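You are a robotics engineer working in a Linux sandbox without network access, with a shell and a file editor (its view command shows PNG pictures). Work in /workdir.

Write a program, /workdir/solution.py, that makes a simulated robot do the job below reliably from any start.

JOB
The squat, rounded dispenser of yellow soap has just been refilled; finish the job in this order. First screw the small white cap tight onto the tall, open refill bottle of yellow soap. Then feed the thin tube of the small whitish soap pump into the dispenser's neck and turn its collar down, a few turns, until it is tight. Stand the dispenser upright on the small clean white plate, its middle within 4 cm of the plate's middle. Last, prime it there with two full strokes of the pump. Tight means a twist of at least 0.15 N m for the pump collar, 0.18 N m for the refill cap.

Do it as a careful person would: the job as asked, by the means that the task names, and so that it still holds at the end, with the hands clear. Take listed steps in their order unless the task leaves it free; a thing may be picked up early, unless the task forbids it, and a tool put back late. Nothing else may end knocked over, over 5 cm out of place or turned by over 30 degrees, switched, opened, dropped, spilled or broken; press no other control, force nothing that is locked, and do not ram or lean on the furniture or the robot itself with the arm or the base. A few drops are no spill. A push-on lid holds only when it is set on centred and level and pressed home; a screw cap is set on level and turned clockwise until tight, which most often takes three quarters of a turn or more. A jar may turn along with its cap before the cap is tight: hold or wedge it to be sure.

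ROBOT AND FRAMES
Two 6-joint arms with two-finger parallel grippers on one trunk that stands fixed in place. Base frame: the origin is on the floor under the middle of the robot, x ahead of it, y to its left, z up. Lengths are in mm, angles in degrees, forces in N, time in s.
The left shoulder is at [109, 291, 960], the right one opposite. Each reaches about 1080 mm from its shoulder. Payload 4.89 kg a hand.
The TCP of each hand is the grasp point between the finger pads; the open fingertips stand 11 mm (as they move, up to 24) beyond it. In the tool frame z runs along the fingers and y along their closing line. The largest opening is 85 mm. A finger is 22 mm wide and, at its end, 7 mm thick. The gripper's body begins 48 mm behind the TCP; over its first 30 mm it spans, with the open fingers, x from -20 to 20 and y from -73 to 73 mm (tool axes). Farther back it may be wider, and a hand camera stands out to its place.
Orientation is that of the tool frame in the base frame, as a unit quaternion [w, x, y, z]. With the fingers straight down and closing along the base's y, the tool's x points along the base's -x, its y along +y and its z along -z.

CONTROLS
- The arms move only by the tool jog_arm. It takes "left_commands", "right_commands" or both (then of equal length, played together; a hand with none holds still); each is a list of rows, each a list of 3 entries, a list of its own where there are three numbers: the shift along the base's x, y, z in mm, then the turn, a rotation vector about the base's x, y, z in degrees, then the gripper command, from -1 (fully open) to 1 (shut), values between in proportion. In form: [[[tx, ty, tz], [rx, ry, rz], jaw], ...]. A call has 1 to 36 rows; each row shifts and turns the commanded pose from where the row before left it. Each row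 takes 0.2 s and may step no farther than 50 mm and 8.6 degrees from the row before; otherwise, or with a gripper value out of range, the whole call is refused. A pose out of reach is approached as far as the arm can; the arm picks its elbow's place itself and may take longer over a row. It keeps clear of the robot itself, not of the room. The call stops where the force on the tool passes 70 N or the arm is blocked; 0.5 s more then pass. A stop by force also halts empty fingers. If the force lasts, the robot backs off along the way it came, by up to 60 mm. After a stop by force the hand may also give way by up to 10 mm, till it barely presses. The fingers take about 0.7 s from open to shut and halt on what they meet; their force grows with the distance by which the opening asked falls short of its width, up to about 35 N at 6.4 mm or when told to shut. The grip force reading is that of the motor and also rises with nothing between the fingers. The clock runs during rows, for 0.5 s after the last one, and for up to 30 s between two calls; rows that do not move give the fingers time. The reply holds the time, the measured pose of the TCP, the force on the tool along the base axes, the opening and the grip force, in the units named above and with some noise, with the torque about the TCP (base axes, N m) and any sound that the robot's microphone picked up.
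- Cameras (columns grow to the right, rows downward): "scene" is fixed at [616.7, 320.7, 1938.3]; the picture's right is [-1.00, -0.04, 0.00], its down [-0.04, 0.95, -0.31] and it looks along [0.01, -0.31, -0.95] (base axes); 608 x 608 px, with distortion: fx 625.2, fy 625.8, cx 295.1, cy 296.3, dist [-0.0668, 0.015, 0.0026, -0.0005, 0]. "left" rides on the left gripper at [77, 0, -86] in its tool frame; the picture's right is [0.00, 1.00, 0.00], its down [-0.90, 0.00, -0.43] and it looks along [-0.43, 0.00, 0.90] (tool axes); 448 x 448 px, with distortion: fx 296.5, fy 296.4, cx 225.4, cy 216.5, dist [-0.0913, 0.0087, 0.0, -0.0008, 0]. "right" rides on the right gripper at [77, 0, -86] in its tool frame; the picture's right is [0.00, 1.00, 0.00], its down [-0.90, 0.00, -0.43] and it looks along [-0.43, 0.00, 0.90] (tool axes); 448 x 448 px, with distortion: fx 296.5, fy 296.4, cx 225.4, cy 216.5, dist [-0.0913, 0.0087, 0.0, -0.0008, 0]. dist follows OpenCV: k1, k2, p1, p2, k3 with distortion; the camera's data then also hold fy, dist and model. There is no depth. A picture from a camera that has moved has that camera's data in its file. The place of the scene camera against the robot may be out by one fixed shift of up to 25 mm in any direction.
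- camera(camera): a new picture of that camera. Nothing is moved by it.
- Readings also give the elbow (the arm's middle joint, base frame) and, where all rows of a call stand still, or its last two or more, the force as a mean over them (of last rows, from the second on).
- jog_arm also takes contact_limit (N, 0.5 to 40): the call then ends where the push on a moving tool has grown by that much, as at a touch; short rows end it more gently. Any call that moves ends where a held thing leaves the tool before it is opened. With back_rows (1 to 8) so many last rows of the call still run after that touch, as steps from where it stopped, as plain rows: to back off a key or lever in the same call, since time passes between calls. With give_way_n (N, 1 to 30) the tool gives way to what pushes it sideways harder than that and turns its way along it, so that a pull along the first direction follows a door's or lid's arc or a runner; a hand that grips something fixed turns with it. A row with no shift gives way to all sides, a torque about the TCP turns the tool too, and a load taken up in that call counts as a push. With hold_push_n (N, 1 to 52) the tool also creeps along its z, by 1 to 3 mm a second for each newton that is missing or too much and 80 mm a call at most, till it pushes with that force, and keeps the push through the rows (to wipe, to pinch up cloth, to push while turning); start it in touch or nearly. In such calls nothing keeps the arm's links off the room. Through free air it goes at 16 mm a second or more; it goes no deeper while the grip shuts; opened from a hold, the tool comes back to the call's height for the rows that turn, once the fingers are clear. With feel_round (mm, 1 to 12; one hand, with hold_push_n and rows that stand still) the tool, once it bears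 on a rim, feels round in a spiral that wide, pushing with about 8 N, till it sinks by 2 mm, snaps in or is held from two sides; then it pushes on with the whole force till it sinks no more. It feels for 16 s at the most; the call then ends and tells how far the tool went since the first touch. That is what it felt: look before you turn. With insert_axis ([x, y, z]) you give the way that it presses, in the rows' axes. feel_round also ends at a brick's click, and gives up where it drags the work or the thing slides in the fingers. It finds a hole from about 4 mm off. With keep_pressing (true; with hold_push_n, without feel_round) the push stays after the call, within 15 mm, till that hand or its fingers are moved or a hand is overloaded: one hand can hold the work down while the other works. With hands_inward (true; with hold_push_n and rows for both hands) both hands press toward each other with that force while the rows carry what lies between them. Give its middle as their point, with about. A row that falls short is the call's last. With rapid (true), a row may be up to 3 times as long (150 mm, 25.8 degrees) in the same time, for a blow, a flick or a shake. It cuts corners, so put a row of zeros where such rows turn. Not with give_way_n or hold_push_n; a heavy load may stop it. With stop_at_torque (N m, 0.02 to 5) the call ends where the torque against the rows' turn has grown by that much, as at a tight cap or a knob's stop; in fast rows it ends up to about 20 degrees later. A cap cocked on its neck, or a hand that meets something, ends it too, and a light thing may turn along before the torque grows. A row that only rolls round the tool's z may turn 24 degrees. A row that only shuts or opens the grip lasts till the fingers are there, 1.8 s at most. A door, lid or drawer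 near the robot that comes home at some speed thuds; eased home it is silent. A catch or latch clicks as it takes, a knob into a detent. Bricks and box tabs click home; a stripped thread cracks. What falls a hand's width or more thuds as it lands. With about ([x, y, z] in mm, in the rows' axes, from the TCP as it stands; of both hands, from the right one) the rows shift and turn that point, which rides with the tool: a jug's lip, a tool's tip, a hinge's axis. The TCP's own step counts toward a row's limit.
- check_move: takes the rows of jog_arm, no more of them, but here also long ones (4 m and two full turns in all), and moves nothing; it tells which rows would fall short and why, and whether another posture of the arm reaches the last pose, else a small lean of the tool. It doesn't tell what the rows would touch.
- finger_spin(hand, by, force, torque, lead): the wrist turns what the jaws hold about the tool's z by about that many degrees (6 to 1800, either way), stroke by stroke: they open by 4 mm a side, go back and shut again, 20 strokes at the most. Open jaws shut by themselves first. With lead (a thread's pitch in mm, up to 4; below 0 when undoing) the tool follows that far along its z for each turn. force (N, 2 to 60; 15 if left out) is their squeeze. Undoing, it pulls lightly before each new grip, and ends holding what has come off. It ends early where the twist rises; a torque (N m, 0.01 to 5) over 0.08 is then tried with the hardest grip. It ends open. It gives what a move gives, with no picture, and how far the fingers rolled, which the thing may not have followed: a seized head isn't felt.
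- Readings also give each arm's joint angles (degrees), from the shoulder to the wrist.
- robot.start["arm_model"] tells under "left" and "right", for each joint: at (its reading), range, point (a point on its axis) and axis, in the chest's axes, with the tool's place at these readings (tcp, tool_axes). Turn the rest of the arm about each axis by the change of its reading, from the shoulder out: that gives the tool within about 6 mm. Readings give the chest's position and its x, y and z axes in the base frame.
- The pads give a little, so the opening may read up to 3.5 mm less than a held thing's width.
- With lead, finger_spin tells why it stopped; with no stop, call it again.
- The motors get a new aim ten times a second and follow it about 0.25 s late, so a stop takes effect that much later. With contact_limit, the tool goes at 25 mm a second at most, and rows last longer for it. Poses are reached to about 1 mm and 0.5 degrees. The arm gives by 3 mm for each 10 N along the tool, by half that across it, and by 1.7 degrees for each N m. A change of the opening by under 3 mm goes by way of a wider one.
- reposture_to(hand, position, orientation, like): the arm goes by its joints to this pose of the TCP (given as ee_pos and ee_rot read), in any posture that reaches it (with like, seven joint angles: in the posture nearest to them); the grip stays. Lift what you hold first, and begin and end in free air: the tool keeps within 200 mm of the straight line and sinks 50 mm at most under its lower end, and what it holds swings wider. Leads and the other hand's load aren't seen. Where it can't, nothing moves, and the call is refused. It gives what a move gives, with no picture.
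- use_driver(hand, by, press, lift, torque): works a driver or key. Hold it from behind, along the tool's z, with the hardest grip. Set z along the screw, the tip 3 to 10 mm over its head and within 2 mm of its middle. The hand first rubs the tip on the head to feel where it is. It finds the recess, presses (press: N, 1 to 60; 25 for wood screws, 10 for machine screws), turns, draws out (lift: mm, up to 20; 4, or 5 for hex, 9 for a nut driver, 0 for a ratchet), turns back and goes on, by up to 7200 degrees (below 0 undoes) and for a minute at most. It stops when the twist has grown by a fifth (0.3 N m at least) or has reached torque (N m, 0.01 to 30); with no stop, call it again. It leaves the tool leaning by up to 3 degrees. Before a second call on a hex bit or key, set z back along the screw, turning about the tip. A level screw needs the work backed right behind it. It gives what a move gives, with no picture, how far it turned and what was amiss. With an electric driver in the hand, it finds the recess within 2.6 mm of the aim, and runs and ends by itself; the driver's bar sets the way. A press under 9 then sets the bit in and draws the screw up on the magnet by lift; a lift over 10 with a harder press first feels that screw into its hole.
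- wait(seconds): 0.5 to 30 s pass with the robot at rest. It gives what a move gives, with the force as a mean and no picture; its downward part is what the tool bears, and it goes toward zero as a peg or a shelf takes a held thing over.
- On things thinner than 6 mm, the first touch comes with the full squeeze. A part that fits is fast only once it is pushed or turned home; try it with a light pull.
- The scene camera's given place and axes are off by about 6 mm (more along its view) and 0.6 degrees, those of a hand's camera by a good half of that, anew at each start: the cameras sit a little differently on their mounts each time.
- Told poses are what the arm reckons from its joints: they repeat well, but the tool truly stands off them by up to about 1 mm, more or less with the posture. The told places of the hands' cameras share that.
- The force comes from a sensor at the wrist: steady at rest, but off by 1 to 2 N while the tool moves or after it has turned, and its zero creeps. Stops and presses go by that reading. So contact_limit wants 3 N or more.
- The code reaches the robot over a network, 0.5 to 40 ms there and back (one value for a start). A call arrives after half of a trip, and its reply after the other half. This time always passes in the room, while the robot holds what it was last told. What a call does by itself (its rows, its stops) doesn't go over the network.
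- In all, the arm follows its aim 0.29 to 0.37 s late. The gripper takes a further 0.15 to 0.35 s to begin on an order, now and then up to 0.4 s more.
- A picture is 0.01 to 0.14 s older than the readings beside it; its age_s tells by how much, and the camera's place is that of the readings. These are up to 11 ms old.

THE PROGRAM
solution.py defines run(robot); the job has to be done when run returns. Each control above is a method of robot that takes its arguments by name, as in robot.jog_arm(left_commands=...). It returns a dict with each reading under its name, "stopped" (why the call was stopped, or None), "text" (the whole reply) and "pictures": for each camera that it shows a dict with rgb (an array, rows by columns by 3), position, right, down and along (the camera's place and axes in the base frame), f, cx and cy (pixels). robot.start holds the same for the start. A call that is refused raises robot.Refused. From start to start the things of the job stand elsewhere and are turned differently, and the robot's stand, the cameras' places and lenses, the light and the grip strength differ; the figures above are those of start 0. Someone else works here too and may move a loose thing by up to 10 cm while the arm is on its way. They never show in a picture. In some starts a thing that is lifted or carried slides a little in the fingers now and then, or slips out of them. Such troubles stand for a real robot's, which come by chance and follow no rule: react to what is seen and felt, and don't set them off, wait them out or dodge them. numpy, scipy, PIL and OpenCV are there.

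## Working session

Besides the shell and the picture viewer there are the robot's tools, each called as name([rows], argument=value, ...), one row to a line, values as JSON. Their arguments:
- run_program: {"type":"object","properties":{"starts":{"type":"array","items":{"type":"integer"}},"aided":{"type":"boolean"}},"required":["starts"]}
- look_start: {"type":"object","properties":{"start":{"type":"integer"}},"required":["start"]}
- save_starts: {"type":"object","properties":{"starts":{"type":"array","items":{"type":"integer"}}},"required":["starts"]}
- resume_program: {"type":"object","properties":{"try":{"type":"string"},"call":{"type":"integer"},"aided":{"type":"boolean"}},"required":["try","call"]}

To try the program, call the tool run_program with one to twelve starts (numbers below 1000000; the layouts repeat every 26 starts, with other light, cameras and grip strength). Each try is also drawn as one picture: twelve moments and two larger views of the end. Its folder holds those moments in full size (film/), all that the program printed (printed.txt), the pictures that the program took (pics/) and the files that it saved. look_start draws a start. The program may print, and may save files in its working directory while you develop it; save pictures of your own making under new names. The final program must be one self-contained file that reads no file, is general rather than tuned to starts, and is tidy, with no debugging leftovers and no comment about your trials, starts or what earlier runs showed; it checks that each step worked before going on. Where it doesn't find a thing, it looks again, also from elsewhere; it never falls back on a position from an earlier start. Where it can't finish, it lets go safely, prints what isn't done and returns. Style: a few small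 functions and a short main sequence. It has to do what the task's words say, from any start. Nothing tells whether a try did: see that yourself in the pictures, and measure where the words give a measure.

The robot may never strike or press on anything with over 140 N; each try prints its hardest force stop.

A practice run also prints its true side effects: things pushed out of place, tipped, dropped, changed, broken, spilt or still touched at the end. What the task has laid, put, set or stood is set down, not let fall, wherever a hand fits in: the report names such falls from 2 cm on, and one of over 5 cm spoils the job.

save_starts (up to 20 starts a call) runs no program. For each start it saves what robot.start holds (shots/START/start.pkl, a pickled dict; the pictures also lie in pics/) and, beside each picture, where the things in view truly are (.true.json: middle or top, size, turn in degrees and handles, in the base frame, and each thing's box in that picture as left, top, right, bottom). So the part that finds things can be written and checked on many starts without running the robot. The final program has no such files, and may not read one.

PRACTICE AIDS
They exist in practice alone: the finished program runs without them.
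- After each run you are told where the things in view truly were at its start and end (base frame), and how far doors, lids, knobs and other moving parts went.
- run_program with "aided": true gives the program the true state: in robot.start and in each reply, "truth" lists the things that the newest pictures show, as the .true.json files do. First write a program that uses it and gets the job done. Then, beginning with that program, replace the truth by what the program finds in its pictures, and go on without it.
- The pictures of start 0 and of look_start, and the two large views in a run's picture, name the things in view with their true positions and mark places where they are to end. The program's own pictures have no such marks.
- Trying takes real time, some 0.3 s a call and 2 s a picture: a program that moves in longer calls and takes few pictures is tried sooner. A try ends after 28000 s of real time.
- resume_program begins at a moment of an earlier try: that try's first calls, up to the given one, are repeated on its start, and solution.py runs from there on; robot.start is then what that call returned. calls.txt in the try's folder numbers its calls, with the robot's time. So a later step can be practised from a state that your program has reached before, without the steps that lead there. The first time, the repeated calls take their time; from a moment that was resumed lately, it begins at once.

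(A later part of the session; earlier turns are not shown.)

View /workdir/v/m9.png

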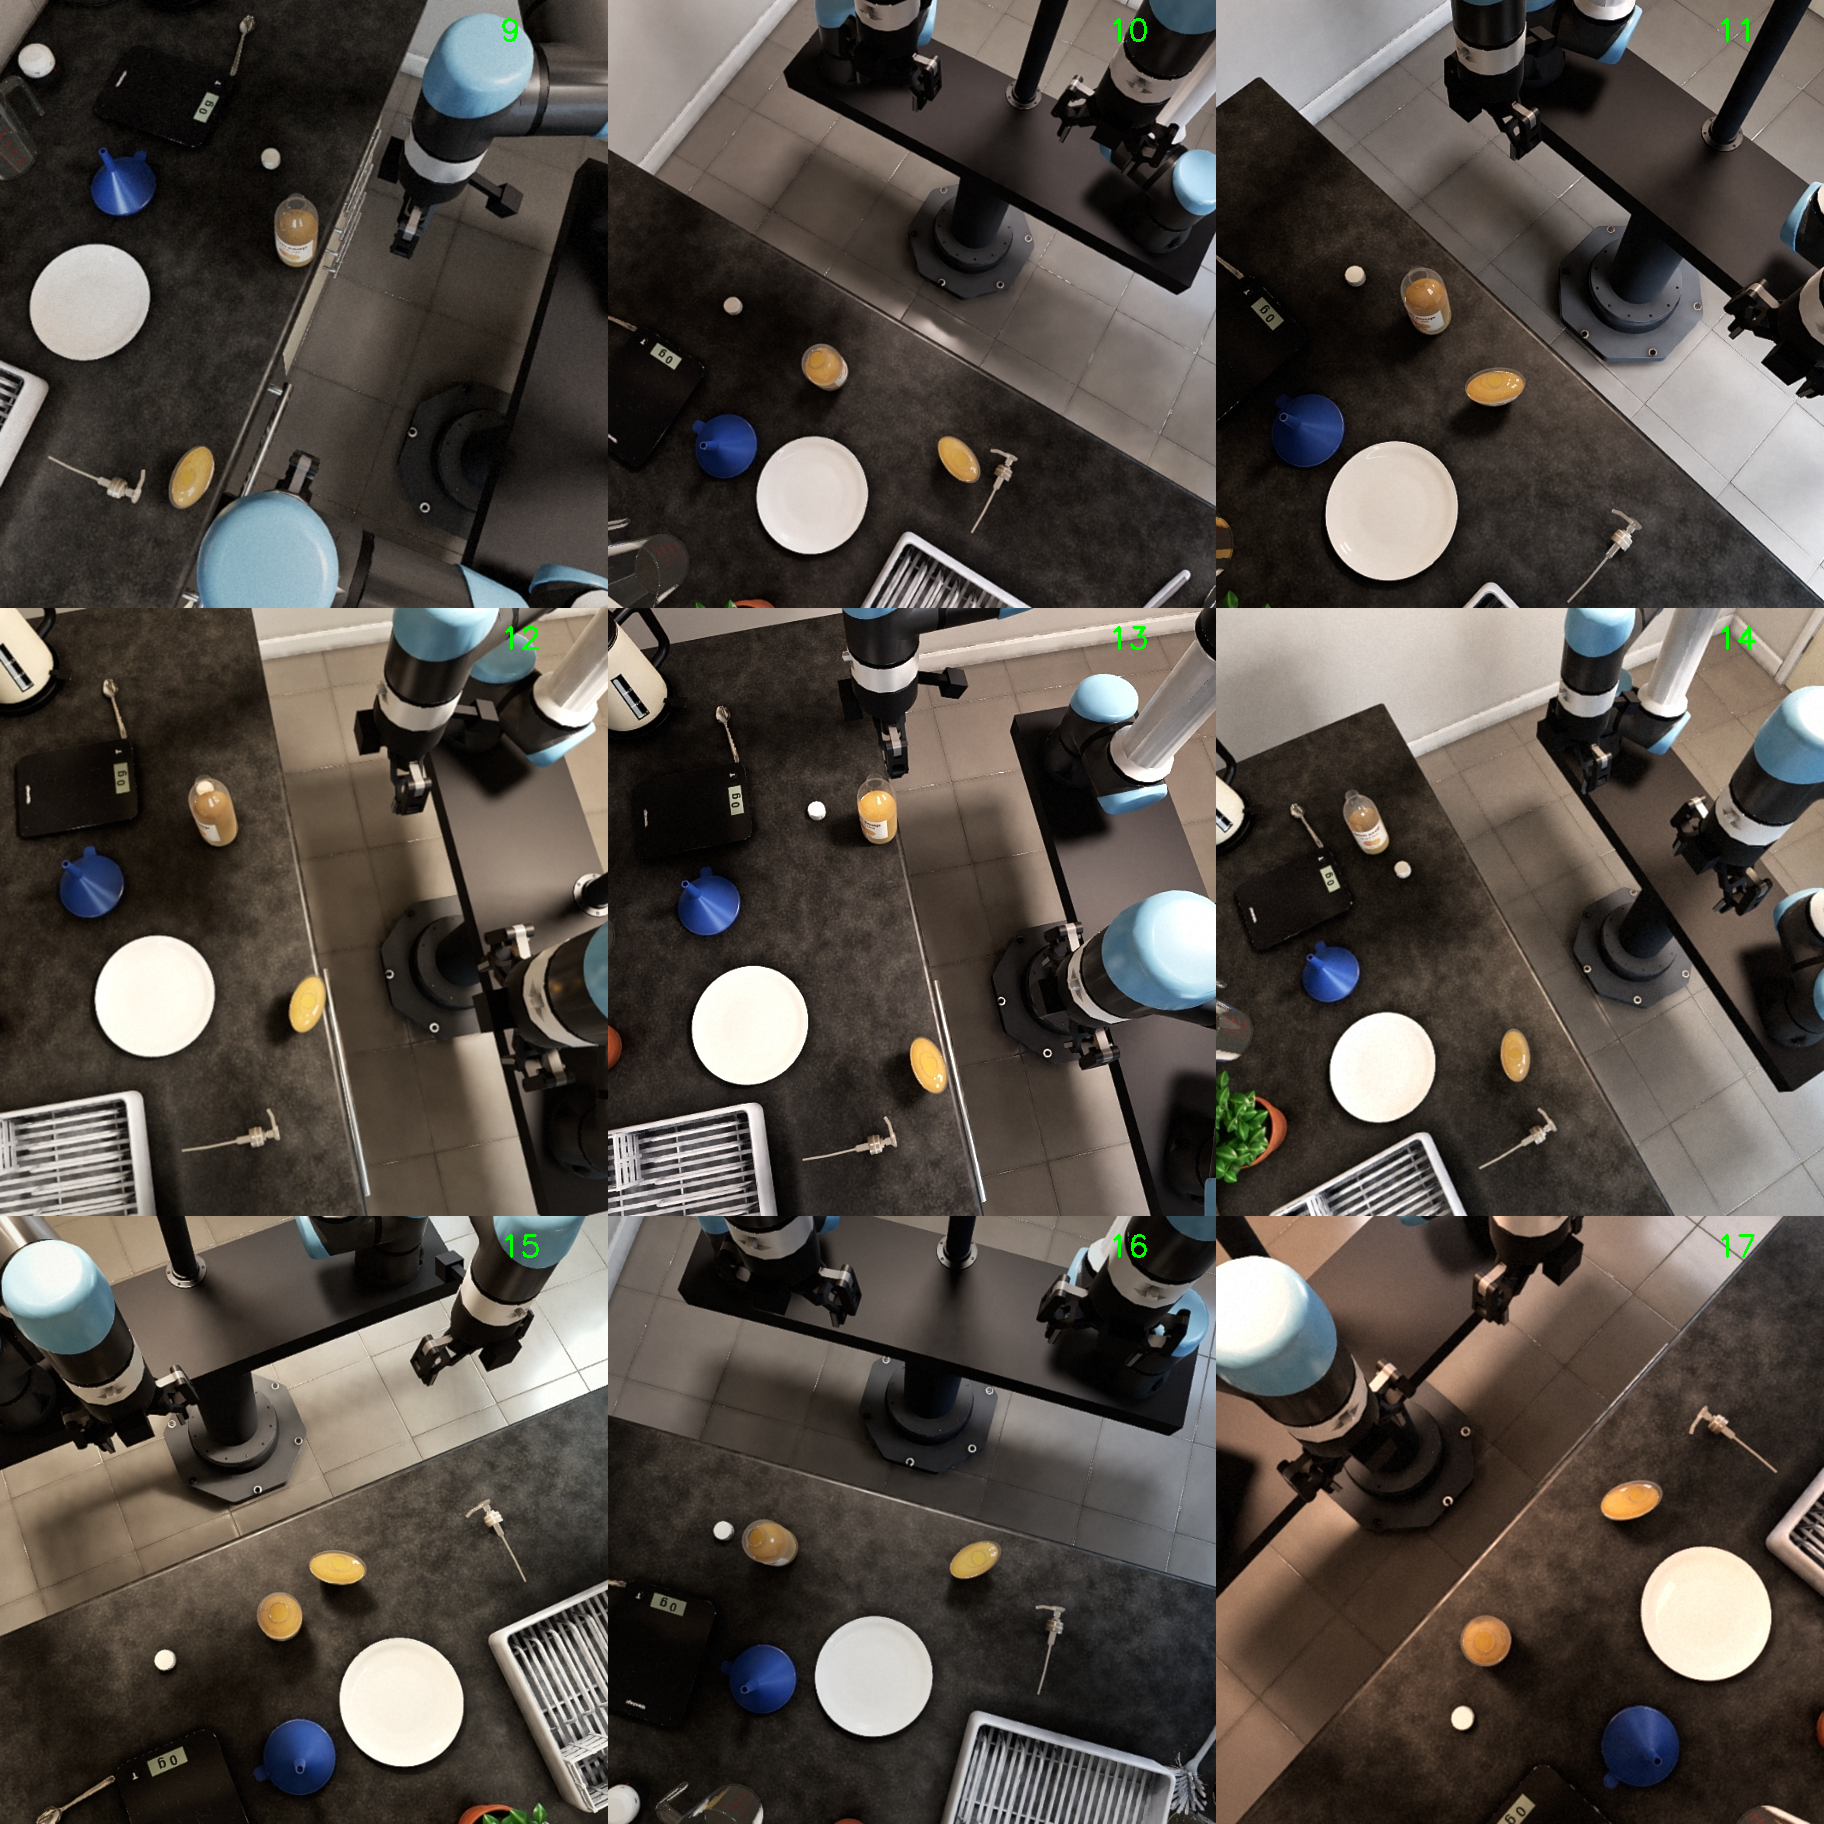

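View /workdir/v/m18.png

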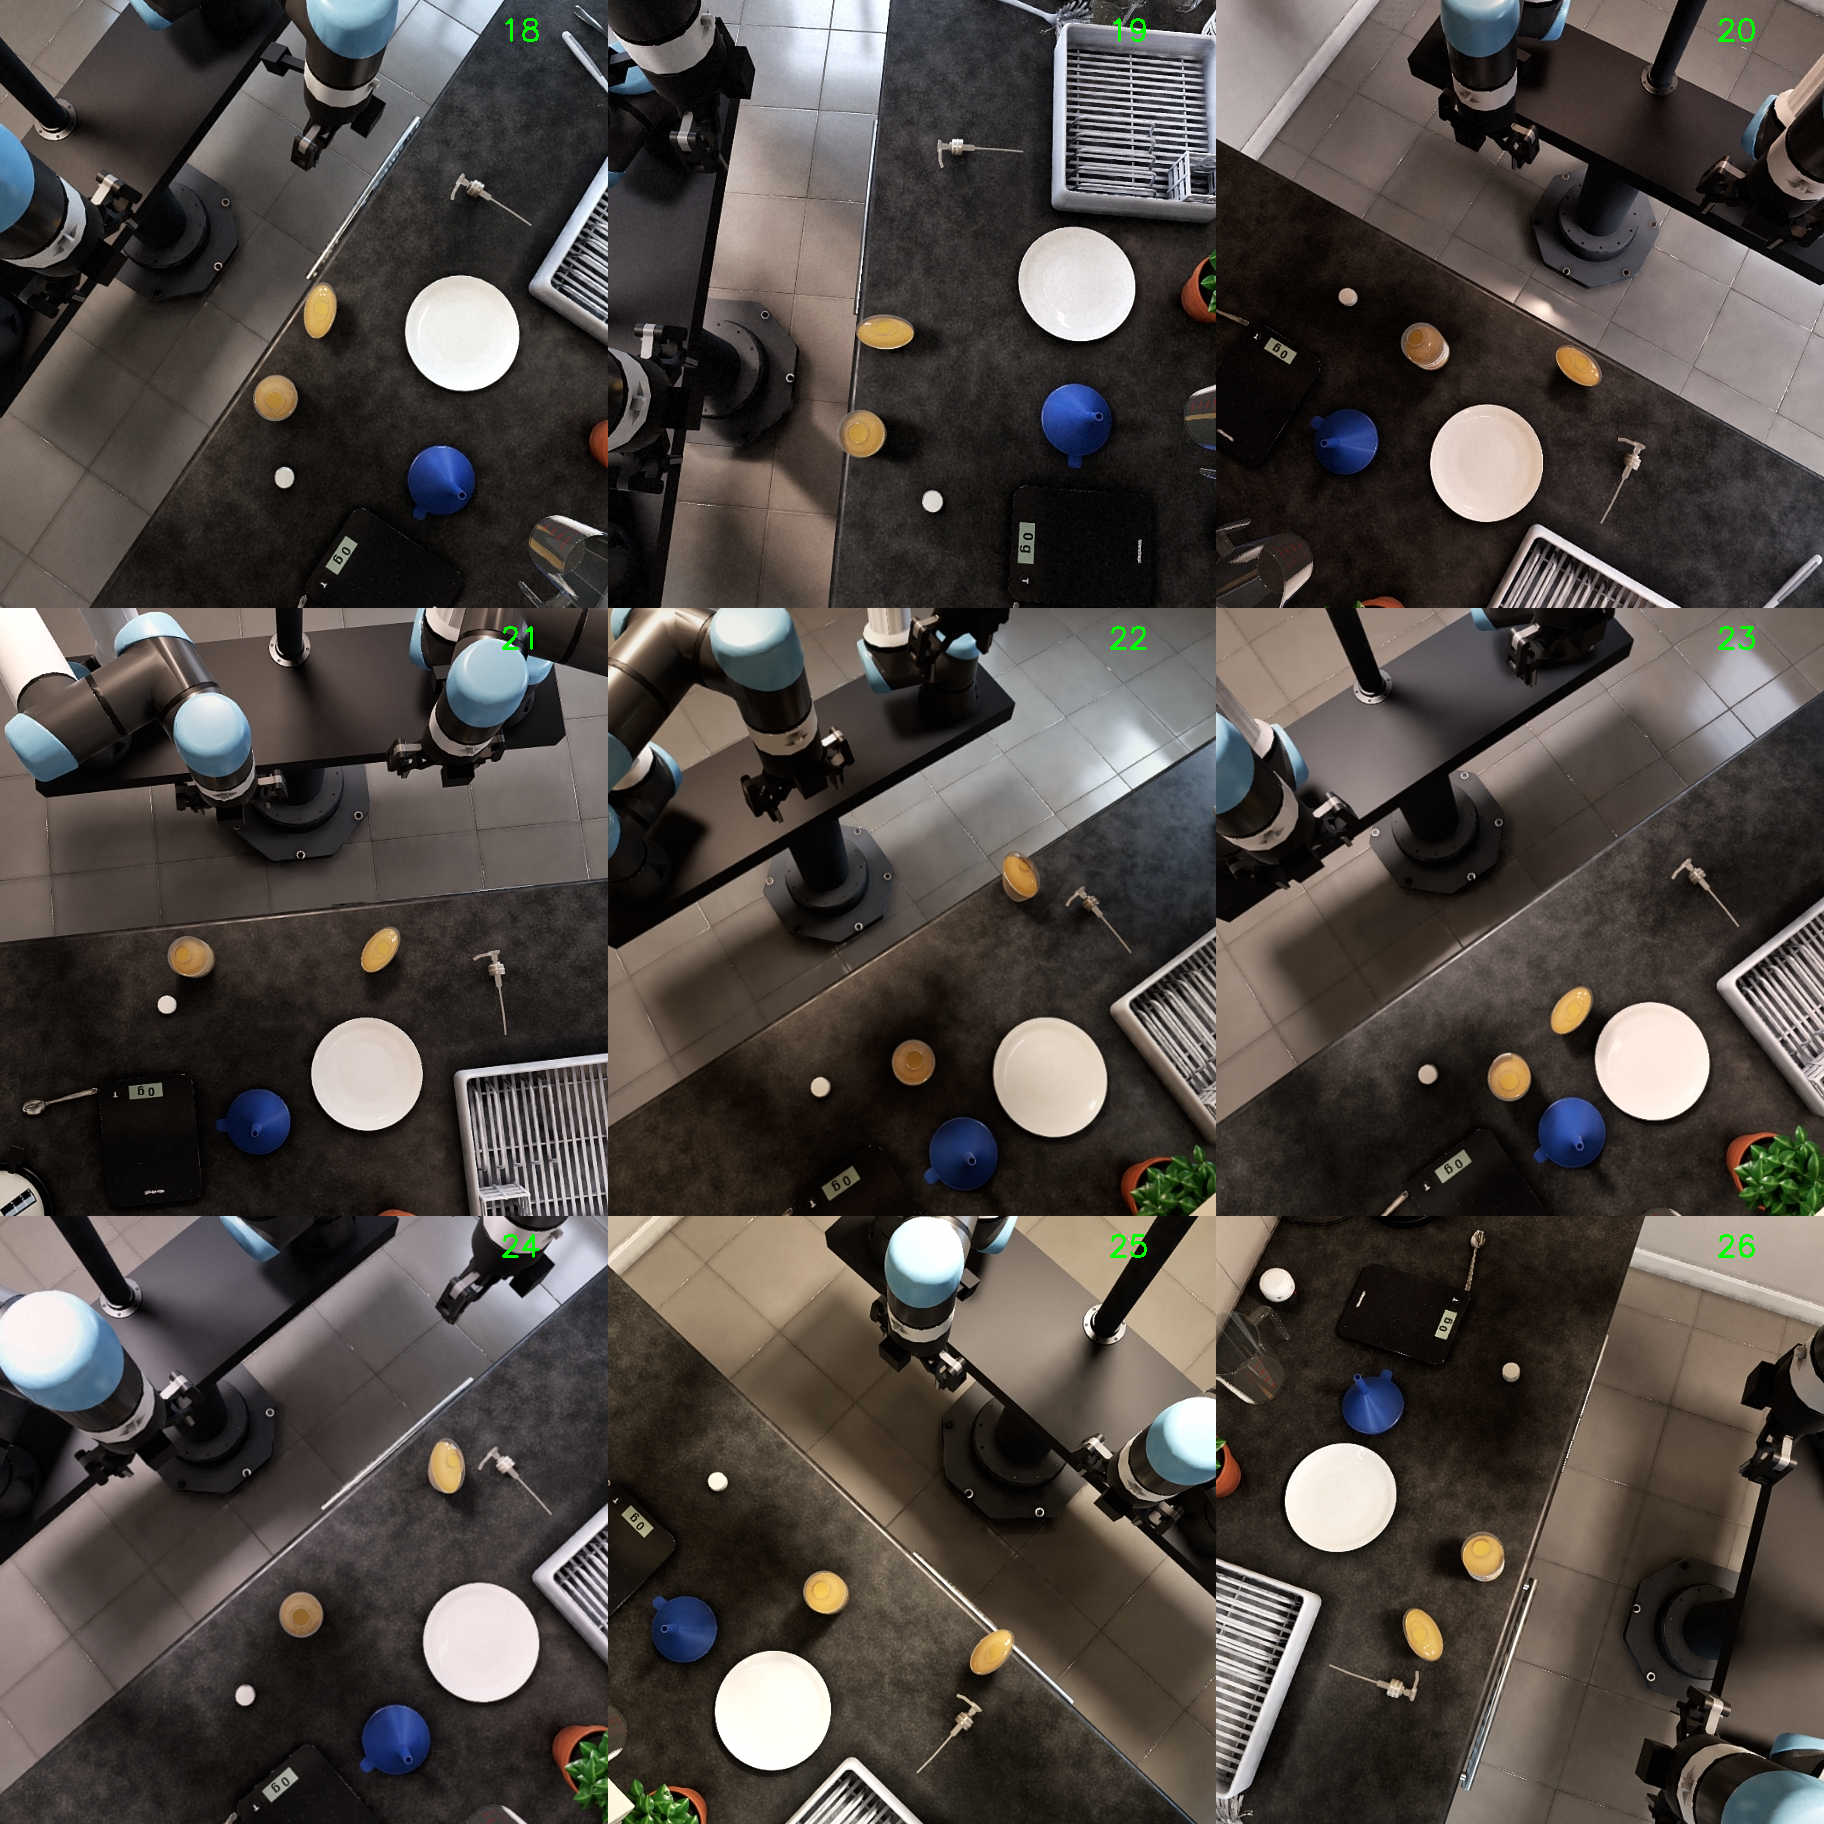

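```bash
cd /workdir && python3 -c "
import pickle,json
for i in range(40):
    s=pickle.load(open(f'shots/{i}/start.pkl','rb'))
    print('==',i,s['left_ee_pos'],s['right_ee_pos'],s['chest position'],s['pictures']['scene']['position'],s['pictures']['scene']['f'],s['pictures']['left']['f'])
    d={}
    for c in ('scene','left','right'):
        for t in json.load(open(f'shots/{i}/pics/000_{c}.true.json'))['things']: d.setdefault(t['name'],t)
    for n,t in d.items(): print('   ',n,t.get('centre',t.get('top')),t.get('size'),t.get('yaw'),t.get('tilt'),t.get('foot_top_z'),t.get('handles',''),t.get('axis',''),t.get('shut_open',''))
"
```

```text
== 0 [502.4, 444.7, 1245.2] [382.2, -65.6, 1285.3] [0.0, -0.2, 959.9] [ 616.7  320.7 1938.3] 625.2 296.5
    soap refill bottle [658.0, 108.0, 993.0] [67.0, 66.0, 186.0] -138.0 0 [900.0, 1086.0]   
    soap dispenser [708.0, 256.0, 965.0] [91.0, 48.0, 131.0] 139.0 0 [900.0, 1031.0]   
    side plate [940.0, 80.0, 906.0] [117.0, 117.0] -90.0 None None   
    soap pump [703.0, 351.0, 912.0] None None None None [[697.0, 356.0, 914.0]] [1.0, 0.02, 0.0] [0.0, 11.0]
    pump collar [785.0, 358.0, 914.0] [29.0, 29.0, 128.0] -89.0 90 [894.0, 934.0]   
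== 1 [345.0, 177.4, 1307.7] [367.2, -124.3, 1285.0] [0.3, -0.1, 960.1] [ 790.   168.9 1928.4] 548.3 296.5
    soap refill bottle [709.0, -61.0, 993.0] [67.0, 66.0, 186.0] 40.0 0 [900.0, 1086.0]   
    soap dispenser [716.0, 92.0, 965.0] [91.0, 48.0, 131.0] -39.0 0 [900.0, 1031.0]   
    side plate [927.0, 40.0, 906.0] [117.0, 117.0] -177.0 None None   
    soap pump [703.0, 301.0, 912.0] None None None None [[697.0, 306.0, 914.0]] [1.0, 0.02, 0.0] [0.0, 11.0]
== 2 [486.7, 279.6, 1221.4] [455.2, -134.1, 1226.5] [0.0, 0.1, 960.3] [ 466.9    7.7 2293.9] 772.2 296.5
    soap refill bottle [687.0, -54.0, 993.0] [67.0, 66.0, 186.0] 71.0 0 [900.0, 1086.0]   
    soap dispenser [602.0, 101.0, 965.0] [91.0, 48.0, 131.0] -178.0 0 [900.0, 1031.0]   
    side plate [890.0, 80.0, 906.0] [117.0, 117.0] -90.0 None None   
    soap pump [653.0, 351.0, 912.0] None None None None [[647.0, 356.0, 914.0]] [1.0, 0.02, 0.0] [0.0, 11.0]
    pump collar [735.0, 358.0, 914.0] [29.0, 29.0, 128.0] -89.0 90 [894.0, 934.0]   
    refill cap [680.0, -250.0, 909.0] [33.0, 33.0, 18.0] -90.0 0 [900.0, 918.0]   
== 3 [347.5, 172.7, 1290.0] [421.9, -215.5, 1248.2] [-0.1, 0.1, 960.2] [ 592.4 -192.5 1932.3] 604.3 296.5
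    soap refill bottle [619.0, -219.0, 993.0] [67.0, 66.0, 186.0] 34.0 0 [900.0, 1086.0]   
    soap dispenser [498.0, 33.0, 965.0] [91.0, 48.0, 131.0] -91.0 0 [900.0, 1031.0]   
    side plate [840.0, 30.0, 906.0] [117.0, 117.0] -90.0 None None   
    soap pump [603.0, 301.0, 912.0] None None None None [[597.0, 306.0, 914.0]] [1.0, 0.02, 0.0] [0.0, 11.0]
    refill cap [630.0, -300.0, 909.0] [33.0, 33.0, 18.0] -90.0 0 [900.0, 918.0]   
== 4 [362.1, 138.6, 1314.8] [530.7, -180.5, 1196.9] [0.2, -0.1, 959.9] [ 608.2    6.7 2001. ] 521.5 296.5
    soap refill bottle [594.0, -354.0, 993.0] [67.0, 66.0, 186.0] -113.0 0 [900.0, 1086.0]   
    soap dispenser [715.0, 126.0, 965.0] [91.0, 48.0, 131.0] 29.0 0 [900.0, 1031.0]   
    side plate [890.0, 30.0, 906.0] [117.0, 117.0] -90.0 None None   
    soap pump [653.0, 301.0, 912.0] None None None None [[647.0, 306.0, 914.0]] [1.0, 0.02, 0.0] [0.0, 11.0]
    refill cap [680.0, -300.0, 909.0] [33.0, 33.0, 18.0] -90.0 0 [900.0, 918.0]   
== 5 [346.2, 174.9, 1304.8] [366.1, -128.7, 1266.3] [-0.0, -0.1, 960.0] [ 670.6 -251.3 1912. ] 620.6 296.5
    soap refill bottle [656.0, -174.0, 993.0] [67.0, 66.0, 186.0] -9.0 0 [900.0, 1086.0]   
    soap dispenser [707.0, -23.0, 965.0] [91.0, 48.0, 131.0] -17.0 0 [900.0, 1031.0]   
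    side plate [890.0, 80.0, 906.0] [117.0, 117.0] -90.0 None None   
    soap pump [653.0, 351.0, 912.0] None None None None [[647.0, 356.0, 914.0]] [1.0, 0.02, 0.0] [0.0, 11.0]
== 6 [372.3, 294.3, 1304.6] [374.0, -103.8, 1284.3] [0.0, 0.1, 960.0] [ 747.    43.  2302.1] 748.3 296.5
    soap refill bottle [695.0, -40.0, 993.0] [67.0, 66.0, 186.0] -46.0 0 [900.0, 1086.0]   
    soap dispenser [674.0, 270.0, 965.0] [91.0, 48.0, 131.0] 167.0 0 [900.0, 1031.0]   
    side plate [862.0, 113.0, 906.0] [117.0, 117.0] 0.0 None None   
    soap pump [653.0, 351.0, 912.0] None None None None [[647.0, 356.0, 914.0]] [1.0, 0.02, 0.0] [0.0, 11.0]
== 7 [460.6, 320.5, 1220.0] [440.7, -173.9, 1252.2] [0.2, 0.1, 960.0] [ 627.9  198.3 1926.5] 587.0 296.5
    soap refill bottle [663.0, -65.0, 993.0] [67.0, 66.0, 186.0] 67.0 0 [900.0, 1086.0]   
    soap dispenser [725.0, 177.0, 965.0] [91.0, 48.0, 131.0] 167.0 0 [900.0, 1031.0]   
    side plate [890.0, 30.0, 906.0] [117.0, 117.0] -90.0 None None   
    soap pump [653.0, 301.0, 912.0] None None None None [[647.0, 306.0, 914.0]] [1.0, 0.02, 0.0] [0.0, 11.0]
    pump collar [735.0, 308.0, 914.0] [29.0, 29.0, 128.0] -89.0 90 [894.0, 934.0]   
    refill cap [680.0, -300.0, 909.0] [33.0, 33.0, 18.0] -90.0 0 [900.0, 918.0]   
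== 8 [437.7, 182.3, 1255.0] [367.1, -124.8, 1313.6] [0.0, 0.0, 960.2] [ 676.    44.7 2310.7] 772.2 296.5
    soap refill bottle [563.0, 65.0, 993.0] [67.0, 66.0, 186.0] -133.0 0 [900.0, 1086.0]   
    soap dispenser [632.0, -95.0, 965.0] [91.0, 48.0, 131.0] 107.0 0 [900.0, 1031.0]   
    side plate [840.0, 30.0, 906.0] [117.0, 117.0] -90.0 None None   
    soap pump [603.0, 301.0, 912.0] None None None None [[597.0, 306.0, 914.0]] [1.0, 0.02, 0.0] [0.0, 11.0]
    pump collar [685.0, 308.0, 914.0] [29.0, 29.0, 128.0] -89.0 90 [894.0, 934.0]   
== 9 [481.0, 288.9, 1231.6] [464.3, -96.4, 1197.1] [-0.1, -0.1, 960.1] [ 484.1  235.1 1882.4] 598.5 296.5
    soap refill bottle [623.0, -108.0, 993.0] [67.0, 66.0, 186.0] 179.0 0 [900.0, 1086.0]   
    soap dispenser [621.0, 295.0, 965.0] [91.0, 48.0, 131.0] -92.0 0 [900.0, 1031.0]   
    side plate [905.0, 109.0, 906.0] [117.0, 117.0] 91.0 None None   
    soap pump [703.0, 351.0, 912.0] None None None None [[697.0, 356.0, 914.0]] [1.0, 0.02, 0.0] [0.0, 11.0]
    pump collar [785.0, 358.0, 914.0] [29.0, 29.0, 128.0] -89.0 90 [894.0, 934.0]   
    refill cap [730.0, -250.0, 909.0] [33.0, 33.0, 18.0] -90.0 0 [900.0, 918.0]   
== 10 [330.8, 203.1, 1313.7] [378.2, -88.4, 1290.4] [-0.0, 0.1, 960.3] [ 775.6  176.9 1943.9] 541.0 296.5
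    soap refill bottle [740.0, -12.0, 993.0] [67.0, 66.0, 186.0] -135.0 0 [900.0, 1086.0]   
    soap dispenser [754.0, 269.0, 965.0] [91.0, 48.0, 131.0] 71.0 0 [900.0, 1031.0]   
    side plate [940.0, 80.0, 906.0] [117.0, 117.0] -90.0 None None   
    soap pump [703.0, 351.0, 912.0] None None None None [[697.0, 356.0, 914.0]] [1.0, 0.02, 0.0] [0.0, 11.0]
== 11 [468.6, 307.2, 1267.2] [455.0, -132.2, 1222.4] [0.1, -0.1, 959.9] [ 797.7  230.6 1923.2] 636.3 296.5
    soap refill bottle [636.0, -105.0, 993.0] [67.0, 66.0, 186.0] 110.0 0 [900.0, 1086.0]   
    soap dispenser [657.0, 69.0, 965.0] [91.0, 48.0, 131.0] 142.0 0 [900.0, 1031.0]   
    side plate [890.0, 80.0, 906.0] [117.0, 117.0] -90.0 None None   
    soap pump [653.0, 351.0, 912.0] None None None None [[647.0, 356.0, 914.0]] [1.0, 0.02, 0.0] [0.0, 11.0]
    refill cap [680.0, -250.0, 909.0] [33.0, 33.0, 18.0] -90.0 0 [900.0, 918.0]   
    pump collar [735.0, 358.0, 914.0] [29.0, 29.0, 128.0] -89.0 90 [894.0, 934.0]   
== 12 [337.1, 192.5, 1301.9] [371.7, -110.4, 1242.5] [0.2, -0.2, 960.2] [ 531.4  213.3 1902.7] 575.5 296.5
    soap refill bottle [615.0, -222.0, 993.0] [67.0, 66.0, 186.0] 111.0 0 [900.0, 1086.0]   
    soap dispenser [516.0, 122.0, 965.0] [91.0, 48.0, 131.0] 62.0 0 [900.0, 1031.0]   
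    side plate [762.0, 58.0, 906.0] [117.0, 117.0] -14.0 None None   
    soap pump [603.0, 301.0, 912.0] None None None None [[597.0, 306.0, 914.0]] [1.0, 0.02, 0.0] [0.0, 11.0]
== 13 [369.2, 119.9, 1261.0] [496.4, -261.0, 1238.9] [0.1, -0.1, 960.1] [ 543.9  176.3 1929. ] 573.1 296.5
    soap refill bottle [518.0, -292.0, 993.0] [67.0, 66.0, 186.0] 127.0 0 [900.0, 1086.0]   
    soap dispenser [522.0, 153.0, 965.0] [91.0, 48.0, 131.0] 101.0 0 [900.0, 1031.0]   
    side plate [804.0, 26.0, 906.0] [117.0, 117.0] -2.0 None None   
    soap pump [603.0, 251.0, 912.0] None None None None [[597.0, 256.0, 914.0]] [1.0, 0.02, 0.0] [0.0, 11.0]
    refill cap [630.0, -350.0, 909.0] [33.0, 33.0, 18.0] -90.0 0 [900.0, 918.0]   
== 14 [350.6, 165.8, 1325.8] [372.9, -108.0, 1250.6] [0.0, 0.0, 960.1] [ 699.5  297.8 1943.3] 516.6 296.5
    soap refill bottle [708.0, -349.0, 993.0] [67.0, 66.0, 186.0] 171.0 0 [900.0, 1086.0]   
    soap dispenser [653.0, 220.0, 965.0] [91.0, 48.0, 131.0] 68.0 0 [900.0, 1031.0]   
    side plate [880.0, 114.0, 906.0] [117.0, 117.0] -107.0 None None   
    soap pump [653.0, 351.0, 912.0] None None None None [[646.0, 356.0, 914.0]] [1.0, 0.02, 0.0] [0.0, 11.0]
== 15 [507.3, 239.5, 1221.5] [444.4, -164.3, 1248.7] [0.1, 0.1, 959.9] [ 766.7 -116.7 1949.1] 602.2 296.5
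    soap refill bottle [695.0, -98.0, 993.0] [67.0, 66.0, 186.0] 8.0 0 [900.0, 1086.0]   
    soap dispenser [659.0, 15.0, 965.0] [91.0, 48.0, 131.0] 60.0 0 [900.0, 1031.0]   
    side plate [890.0, 30.0, 906.0] [117.0, 117.0] -90.0 None None   
    soap pump [653.0, 301.0, 912.0] None None None None [[647.0, 306.0, 914.0]] [1.0, 0.02, 0.0] [0.0, 11.0]
    pump collar [735.0, 308.0, 914.0] [29.0, 29.0, 128.0] -89.0 90 [894.0, 934.0]   
    refill cap [680.0, -300.0, 909.0] [33.0, 33.0, 18.0] -90.0 0 [900.0, 918.0]   
== 16 [322.0, 216.7, 1316.8] [369.1, -118.6, 1310.1] [0.1, 0.1, 959.9] [ 649.3   68.7 1936.2] 574.9 296.5
    soap refill bottle [630.0, -146.0, 993.0] [67.0, 66.0, 186.0] 79.0 0 [900.0, 1086.0]   
    soap dispenser [563.0, 186.0, 965.0] [91.0, 48.0, 131.0] -46.0 0 [900.0, 1031.0]   
    side plate [795.0, 78.0, 906.0] [117.0, 117.0] 4.0 None None   
    soap pump [603.0, 351.0, 912.0] None None None None [[597.0, 356.0, 914.0]] [1.0, 0.02, 0.0] [0.0, 11.0]
== 17 [363.2, 135.4, 1257.9] [368.7, -120.3, 1289.1] [-0.0, 0.0, 960.0] [ 601.4 -166.9 1938.6] 664.7 296.5
    soap refill bottle [582.0, -189.0, 993.0] [67.0, 66.0, 186.0] -171.0 0 [900.0, 1086.0]   
    soap dispenser [605.0, 100.0, 965.0] [91.0, 48.0, 131.0] -123.0 0 [900.0, 1031.0]   
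    side plate [802.0, 60.0, 906.0] [117.0, 117.0] 168.0 None None   
    soap pump [603.0, 301.0, 912.0] None None None None [[597.0, 306.0, 914.0]] [1.0, 0.02, 0.0] [0.0, 11.0]
== 18 [453.5, 137.7, 1196.8] [353.8, -157.7, 1322.3] [-0.1, 0.1, 960.0] [ 568.5 -129.8 1924.4] 583.1 296.5
    soap refill bottle [591.0, -193.0, 993.0] [67.0, 66.0, 186.0] 80.0 0 [900.0, 1086.0]   
    soap dispenser [572.0, -40.0, 965.0] [91.0, 48.0, 131.0] 114.0 0 [900.0, 1031.0]   
    side plate [797.0, 74.0, 906.0] [117.0, 117.0] -96.0 None None   
    soap pump [653.0, 301.0, 912.0] None None None None [[646.0, 306.0, 914.0]] [1.0, 0.02, 0.0] [0.0, 11.0]
    pump collar [735.0, 308.0, 914.0] [29.0, 29.0, 128.0] -89.0 90 [894.0, 934.0]   
== 19 [357.4, 150.7, 1326.1] [357.2, -150.8, 1322.5] [0.0, -0.1, 959.9] [ 565.9 -154.3 1938.9] 610.8 296.5
    soap refill bottle [515.0, -156.0, 993.0] [67.0, 66.0, 186.0] -103.0 0 [900.0, 1086.0]   
    soap dispenser [535.0, 0.0, 965.0] [91.0, 48.0, 131.0] -177.0 0 [900.0, 1031.0]   
    side plate [848.0, 121.0, 906.0] [117.0, 117.0] 93.0 None None   
    soap pump [603.0, 351.0, 912.0] None None None None [[596.0, 356.0, 914.0]] [1.0, 0.02, 0.0] [0.0, 11.0]
== 20 [420.7, 219.8, 1272.8] [454.9, -132.6, 1197.0] [-0.1, -0.1, 960.0] [ 764.6   95.  1916. ] 538.2 296.5
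    soap refill bottle [740.0, -105.0, 993.0] [67.0, 66.0, 186.0] 150.0 0 [900.0, 1086.0]   
    soap dispenser [638.0, 140.0, 965.0] [91.0, 48.0, 131.0] 81.0 0 [900.0, 1031.0]   
    side plate [858.0, 83.0, 906.0] [117.0, 117.0] -90.0 None None   
    soap pump [703.0, 301.0, 912.0] None None None None [[696.0, 306.0, 914.0]] [1.0, 0.02, 0.0] [0.0, 11.0]
    refill cap [730.0, -300.0, 909.0] [33.0, 33.0, 18.0] -90.0 0 [900.0, 918.0]   
== 21 [353.9, 159.0, 1311.2] [368.5, -121.2, 1282.0] [0.0, 0.1, 960.2] [ 656.5  -55.7 2301.3] 755.4 296.5
    soap refill bottle [553.0, -239.0, 993.0] [67.0, 66.0, 186.0] -73.0 0 [900.0, 1086.0]   
    soap dispenser [575.0, 91.0, 965.0] [91.0, 48.0, 131.0] -43.0 0 [900.0, 1031.0]   
    side plate [790.0, 48.0, 906.0] [117.0, 117.0] -65.0 None None   
    soap pump [603.0, 301.0, 912.0] None None None None [[597.0, 306.0, 914.0]] [1.0, 0.02, 0.0] [0.0, 11.0]
== 22 [341.3, 184.4, 1321.6] [378.4, -85.6, 1257.1] [-0.1, -0.1, 960.1] [ 754.2 -188.3 1927.8] 553.6 296.5
    soap refill bottle [738.0, -147.0, 993.0] [67.0, 66.0, 186.0] -159.0 0 [900.0, 1086.0]   
    soap dispenser [572.0, 203.0, 965.0] [91.0, 48.0, 131.0] 174.0 0 [900.0, 1031.0]   
    side plate [886.0, 42.0, 906.0] [117.0, 117.0] -174.0 None None   
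    soap pump [653.0, 301.0, 912.0] None None None None [[647.0, 306.0, 914.0]] [1.0, 0.02, 0.0] [0.0, 11.0]
== 23 [364.4, 132.6, 1307.4] [394.7, -262.6, 1278.6] [-0.1, 0.1, 960.0] [ 693.  -177.4 1964.1] 579.8 296.5
    soap refill bottle [761.0, -233.0, 993.0] [67.0, 66.0, 186.0] -59.0 0 [900.0, 1086.0]   
    soap dispenser [736.0, -88.0, 965.0] [91.0, 48.0, 131.0] -75.0 0 [900.0, 1031.0]   
    side plate [890.0, -20.0, 906.0] [117.0, 117.0] -90.0 None None   
    soap pump [653.0, 251.0, 912.0] None None None None [[647.0, 256.0, 914.0]] [1.0, 0.02, 0.0] [0.0, 11.0]
== 24 [473.7, 299.3, 1255.4] [367.9, -123.9, 1283.0] [0.2, -0.1, 959.9] [ 595.8  -91.  1953.3] 595.4 296.5
    soap refill bottle [636.0, -135.0, 993.0] [67.0, 66.0, 186.0] 60.0 0 [900.0, 1086.0]   
    soap dispenser [614.0, 206.0, 965.0] [91.0, 48.0, 131.0] 146.0 0 [900.0, 1031.0]   
    side plate [877.0, 63.0, 906.0] [117.0, 117.0] -15.0 None None   
    soap pump [653.0, 301.0, 912.0] None None None None [[647.0, 306.0, 914.0]] [1.0, 0.02, 0.0] [0.0, 11.0]
    pump collar [735.0, 308.0, 914.0] [29.0, 29.0, 128.0] -89.0 90 [894.0, 934.0]   
== 25 [333.4, 198.2, 1309.9] [373.0, -110.2, 1292.6] [-0.0, 0.0, 960.0] [ 668.2  114.6 2302.5] 772.2 296.5
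    soap refill bottle [685.0, -11.0, 993.0] [67.0, 66.0, 186.0] 66.0 0 [900.0, 1086.0]   
    soap dispenser [566.0, 255.0, 965.0] [91.0, 48.0, 131.0] -1.0 0 [900.0, 1031.0]   
    side plate [893.0, 56.0, 906.0] [117.0, 117.0] 88.0 None None   
    soap pump [653.0, 301.0, 912.0] None None None None [[647.0, 306.0, 914.0]] [1.0, 0.02, 0.0] [0.0, 11.0]
== 26 [382.9, 280.3, 1297.1] [377.6, -89.4, 1301.8] [0.1, 0.1, 959.9] [ 566.5  219.5 1946.3] 585.3 296.5
    soap refill bottle [658.0, 108.0, 993.0] [67.0, 66.0, 186.0] -138.0 0 [900.0, 1086.0]   
    soap dispenser [708.0, 256.0, 965.0] [91.0, 48.0, 131.0] 139.0 0 [900.0, 1031.0]   
    side plate [940.0, 80.0, 906.0] [117.0, 117.0] -90.0 None None   
    soap pump [703.0, 351.0, 912.0] None None None None [[697.0, 356.0, 914.0]] [1.0, 0.02, 0.0] [0.0, 11.0]
== 27 [327.7, 208.3, 1320.7] [453.6, -138.9, 1197.0] [0.0, 0.1, 960.0] [ 794.5  -37.9 1972.6] 538.3 296.5
    soap refill bottle [709.0, -61.0, 993.0] [67.0, 66.0, 186.0] 41.0 0 [900.0, 1086.0]   
    soap dispenser [716.0, 92.0, 965.0] [91.0, 48.0, 131.0] -39.0 0 [900.0, 1031.0]   
    side plate [927.0, 40.0, 906.0] [117.0, 117.0] -177.0 None None   
    soap pump [703.0, 301.0, 912.0] None None None None [[696.0, 306.0, 914.0]] [1.0, 0.02, 0.0] [0.0, 11.0]
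    refill cap [730.0, -300.0, 909.0] [33.0, 33.0, 18.0] -90.0 0 [900.0, 918.0]   
== 28 [408.3, 240.8, 1295.1] [381.2, -72.9, 1266.4] [0.0, -0.1, 959.9] [ 723.2   -4.3 1952.7] 543.7 296.5
    soap refill bottle [687.0, -54.0, 993.0] [67.0, 66.0, 186.0] 71.0 0 [900.0, 1086.0]   
    soap dispenser [602.0, 101.0, 965.0] [91.0, 48.0, 131.0] -178.0 0 [900.0, 1031.0]   
    side plate [890.0, 80.0, 906.0] [117.0, 117.0] -90.0 None None   
    soap pump [653.0, 351.0, 912.0] None None None None [[647.0, 356.0, 914.0]] [1.0, 0.02, 0.0] [0.0, 11.0]
== 29 [434.7, 189.8, 1238.9] [354.3, -157.9, 1279.9] [0.1, -0.0, 960.2] [ 713.9 -233.  2273.3] 772.2 296.5
    soap refill bottle [619.0, -219.0, 993.0] [67.0, 66.0, 186.0] 35.0 0 [900.0, 1086.0]   
    soap dispenser [498.0, 33.0, 965.0] [91.0, 48.0, 131.0] -91.0 0 [900.0, 1031.0]   
    side plate [840.0, 30.0, 906.0] [117.0, 117.0] -90.0 None None   
    soap pump [603.0, 301.0, 912.0] None None None None [[596.0, 306.0, 914.0]] [1.0, 0.02, 0.0] [0.0, 11.0]
    pump collar [685.0, 308.0, 914.0] [29.0, 29.0, 128.0] -89.0 90 [894.0, 934.0]   
== 30 [448.6, 152.9, 1226.4] [506.7, -239.1, 1227.6] [-0.1, -0.1, 959.9] [ 741.7  234.4 1950.9] 575.5 296.5
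    soap refill bottle [594.0, -354.0, 993.0] [67.0, 66.0, 186.0] -113.0 0 [900.0, 1086.0]   
    soap dispenser [715.0, 126.0, 965.0] [91.0, 48.0, 131.0] 29.0 0 [900.0, 1031.0]   
    side plate [890.0, 30.0, 906.0] [117.0, 117.0] -90.0 None None   
    soap pump [653.0, 301.0, 912.0] None None None None [[646.0, 306.0, 914.0]] [1.0, 0.02, 0.0] [0.0, 11.0]
    refill cap [680.0, -300.0, 909.0] [33.0, 33.0, 18.0] -90.0 0 [900.0, 918.0]   
    pump collar [735.0, 308.0, 914.0] [29.0, 29.0, 128.0] -89.0 90 [894.0, 934.0]   
== 31 [368.1, 122.9, 1319.7] [366.7, -126.6, 1252.0] [-0.0, 0.1, 960.0] [ 737.    74.  1960.7] 578.4 296.5
    soap refill bottle [656.0, -174.0, 993.0] [67.0, 66.0, 186.0] -8.0 0 [900.0, 1086.0]   
    soap dispenser [707.0, -23.0, 965.0] [91.0, 48.0, 131.0] -17.0 0 [900.0, 1031.0]   
    side plate [890.0, 80.0, 906.0] [117.0, 117.0] -90.0 None None   
    soap pump [653.0, 351.0, 912.0] None None None None [[646.0, 356.0, 914.0]] [1.0, 0.02, 0.0] [0.0, 11.0]
== 32 [486.3, 277.5, 1227.8] [380.2, -77.8, 1279.3] [-0.0, -0.2, 960.1] [ 770.8    2.6 1927.1] 551.5 296.5
    soap refill bottle [695.0, -40.0, 993.0] [67.0, 66.0, 186.0] -46.0 0 [900.0, 1086.0]   
    soap dispenser [674.0, 270.0, 965.0] [91.0, 48.0, 131.0] 167.0 0 [900.0, 1031.0]   
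    side plate [862.0, 113.0, 906.0] [117.0, 117.0] 0.0 None None   
    soap pump [653.0, 351.0, 912.0] None None None None [[647.0, 356.0, 914.0]] [1.0, 0.02, 0.0] [0.0, 11.0]
    pump collar [735.0, 358.0, 914.0] [29.0, 29.0, 128.0] -89.0 90 [894.0, 934.0]   
== 33 [464.8, 313.3, 1266.4] [379.0, -83.0, 1291.4] [0.0, 0.0, 960.0] [ 753.3  160.9 1929.4] 558.1 296.5
    soap refill bottle [663.0, -65.0, 993.0] [67.0, 66.0, 186.0] 67.0 0 [900.0, 1086.0]   
    soap dispenser [725.0, 177.0, 965.0] [91.0, 48.0, 131.0] 167.0 0 [900.0, 1031.0]   
    side plate [890.0, 30.0, 906.0] [117.0, 117.0] -90.0 None None   
    soap pump [653.0, 301.0, 912.0] None None None None [[647.0, 306.0, 914.0]] [1.0, 0.02, 0.0] [0.0, 11.0]
    pump collar [735.0, 308.0, 914.0] [29.0, 29.0, 128.0] -89.0 90 [894.0, 934.0]   
== 34 [364.4, 132.5, 1277.9] [530.0, -181.6, 1196.8] [0.0, 0.1, 960.1] [ 732.8 -147.3 1941.1] 605.8 296.5
    soap refill bottle [563.0, 65.0, 993.0] [67.0, 66.0, 186.0] -133.0 0 [900.0, 1086.0]   
    soap dispenser [632.0, -95.0, 965.0] [91.0, 48.0, 131.0] 107.0 0 [900.0, 1031.0]   
    side plate [840.0, 30.0, 906.0] [117.0, 117.0] -90.0 None None   
    soap pump [603.0, 301.0, 912.0] None None None None [[597.0, 306.0, 914.0]] [1.0, 0.02, 0.0] [0.0, 11.0]
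    refill cap [630.0, -300.0, 909.0] [33.0, 33.0, 18.0] -90.0 0 [900.0, 918.0]   
    funnel [855.0, -165.0, 962.0] [135.0, 115.0, 125.0] -90.0 0 [900.0, 1025.0]   
    kitchen scale tare button [779.0, -405.0, 919.0] None None None None [[779.0, -405.0, 921.0]] [0.0, 0.0, -1.0] [0.0, 2.0]
== 35 [333.3, 199.4, 1311.5] [460.9, -112.2, 1222.4] [-0.1, -0.0, 960.0] [ 699.9  -84.5 2292.1] 772.2 296.5
    soap refill bottle [623.0, -108.0, 993.0] [67.0, 66.0, 186.0] 179.0 0 [900.0, 1086.0]   
    soap dispenser [621.0, 295.0, 965.0] [91.0, 48.0, 131.0] -92.0 0 [900.0, 1031.0]   
    side plate [905.0, 109.0, 906.0] [117.0, 117.0] 91.0 None None   
    soap pump [703.0, 351.0, 912.0] None None None None [[697.0, 356.0, 914.0]] [1.0, 0.02, 0.0] [0.0, 11.0]
    refill cap [730.0, -250.0, 909.0] [33.0, 33.0, 18.0] -90.0 0 [900.0, 918.0]   
== 36 [316.5, 224.5, 1326.3] [378.9, -80.5, 1218.3] [-0.1, -0.1, 959.9] [ 709.1  250.3 1954.5] 602.2 296.5
    soap refill bottle [740.0, -12.0, 993.0] [67.0, 66.0, 186.0] -135.0 0 [900.0, 1086.0]   
    soap dispenser [754.0, 269.0, 965.0] [91.0, 48.0, 131.0] 71.0 0 [900.0, 1031.0]   
    side plate [940.0, 80.0, 906.0] [117.0, 117.0] -90.0 None None   
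    soap pump [703.0, 351.0, 912.0] None None None None [[697.0, 356.0, 914.0]] [1.0, 0.02, 0.0] [0.0, 11.0]
== 37 [422.0, 216.7, 1265.4] [451.7, -141.9, 1197.1] [0.0, 0.3, 960.1] [ 864.8  227.8 1908. ] 574.8 296.5
    soap refill bottle [636.0, -105.0, 993.0] [67.0, 66.0, 186.0] 110.0 0 [900.0, 1086.0]   
    soap dispenser [657.0, 69.0, 965.0] [91.0, 48.0, 131.0] 142.0 0 [900.0, 1031.0]   
    side plate [890.0, 80.0, 906.0] [117.0, 117.0] -90.0 None None   
    soap pump [653.0, 351.0, 912.0] None None None None [[647.0, 356.0, 914.0]] [1.0, 0.02, 0.0] [0.0, 11.0]
    refill cap [680.0, -250.0, 909.0] [33.0, 33.0, 18.0] -90.0 0 [900.0, 918.0]   
== 38 [357.6, 151.1, 1323.2] [375.5, -97.9, 1239.2] [-0.1, 0.0, 959.9] [ 630.   112.4 1920.7] 540.1 296.5
    soap refill bottle [615.0, -222.0, 993.0] [67.0, 66.0, 186.0] 111.0 0 [900.0, 1086.0]   
    soap dispenser [516.0, 122.0, 965.0] [91.0, 48.0, 131.0] 62.0 0 [900.0, 1031.0]   
    side plate [762.0, 58.0, 906.0] [117.0, 117.0] -14.0 None None   
    soap pump [603.0, 301.0, 912.0] None None None None [[596.0, 306.0, 914.0]] [1.0, 0.02, 0.0] [0.0, 11.0]
== 39 [361.8, 139.5, 1280.0] [352.4, -163.2, 1307.0] [-0.0, -0.1, 960.0] [ 483.4  245.5 1902. ] 566.6 296.5
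    soap refill bottle [518.0, -292.0, 993.0] [67.0, 66.0, 186.0] 127.0 0 [900.0, 1086.0]   
    soap dispenser [522.0, 153.0, 965.0] [91.0, 48.0, 131.0] 101.0 0 [900.0, 1031.0]   
    side plate [804.0, 26.0, 906.0] [117.0, 117.0] -2.0 None None   
    soap pump [603.0, 251.0, 912.0] None None None None [[596.0, 256.0, 914.0]] [1.0, 0.02, 0.0] [0.0, 11.0]
```

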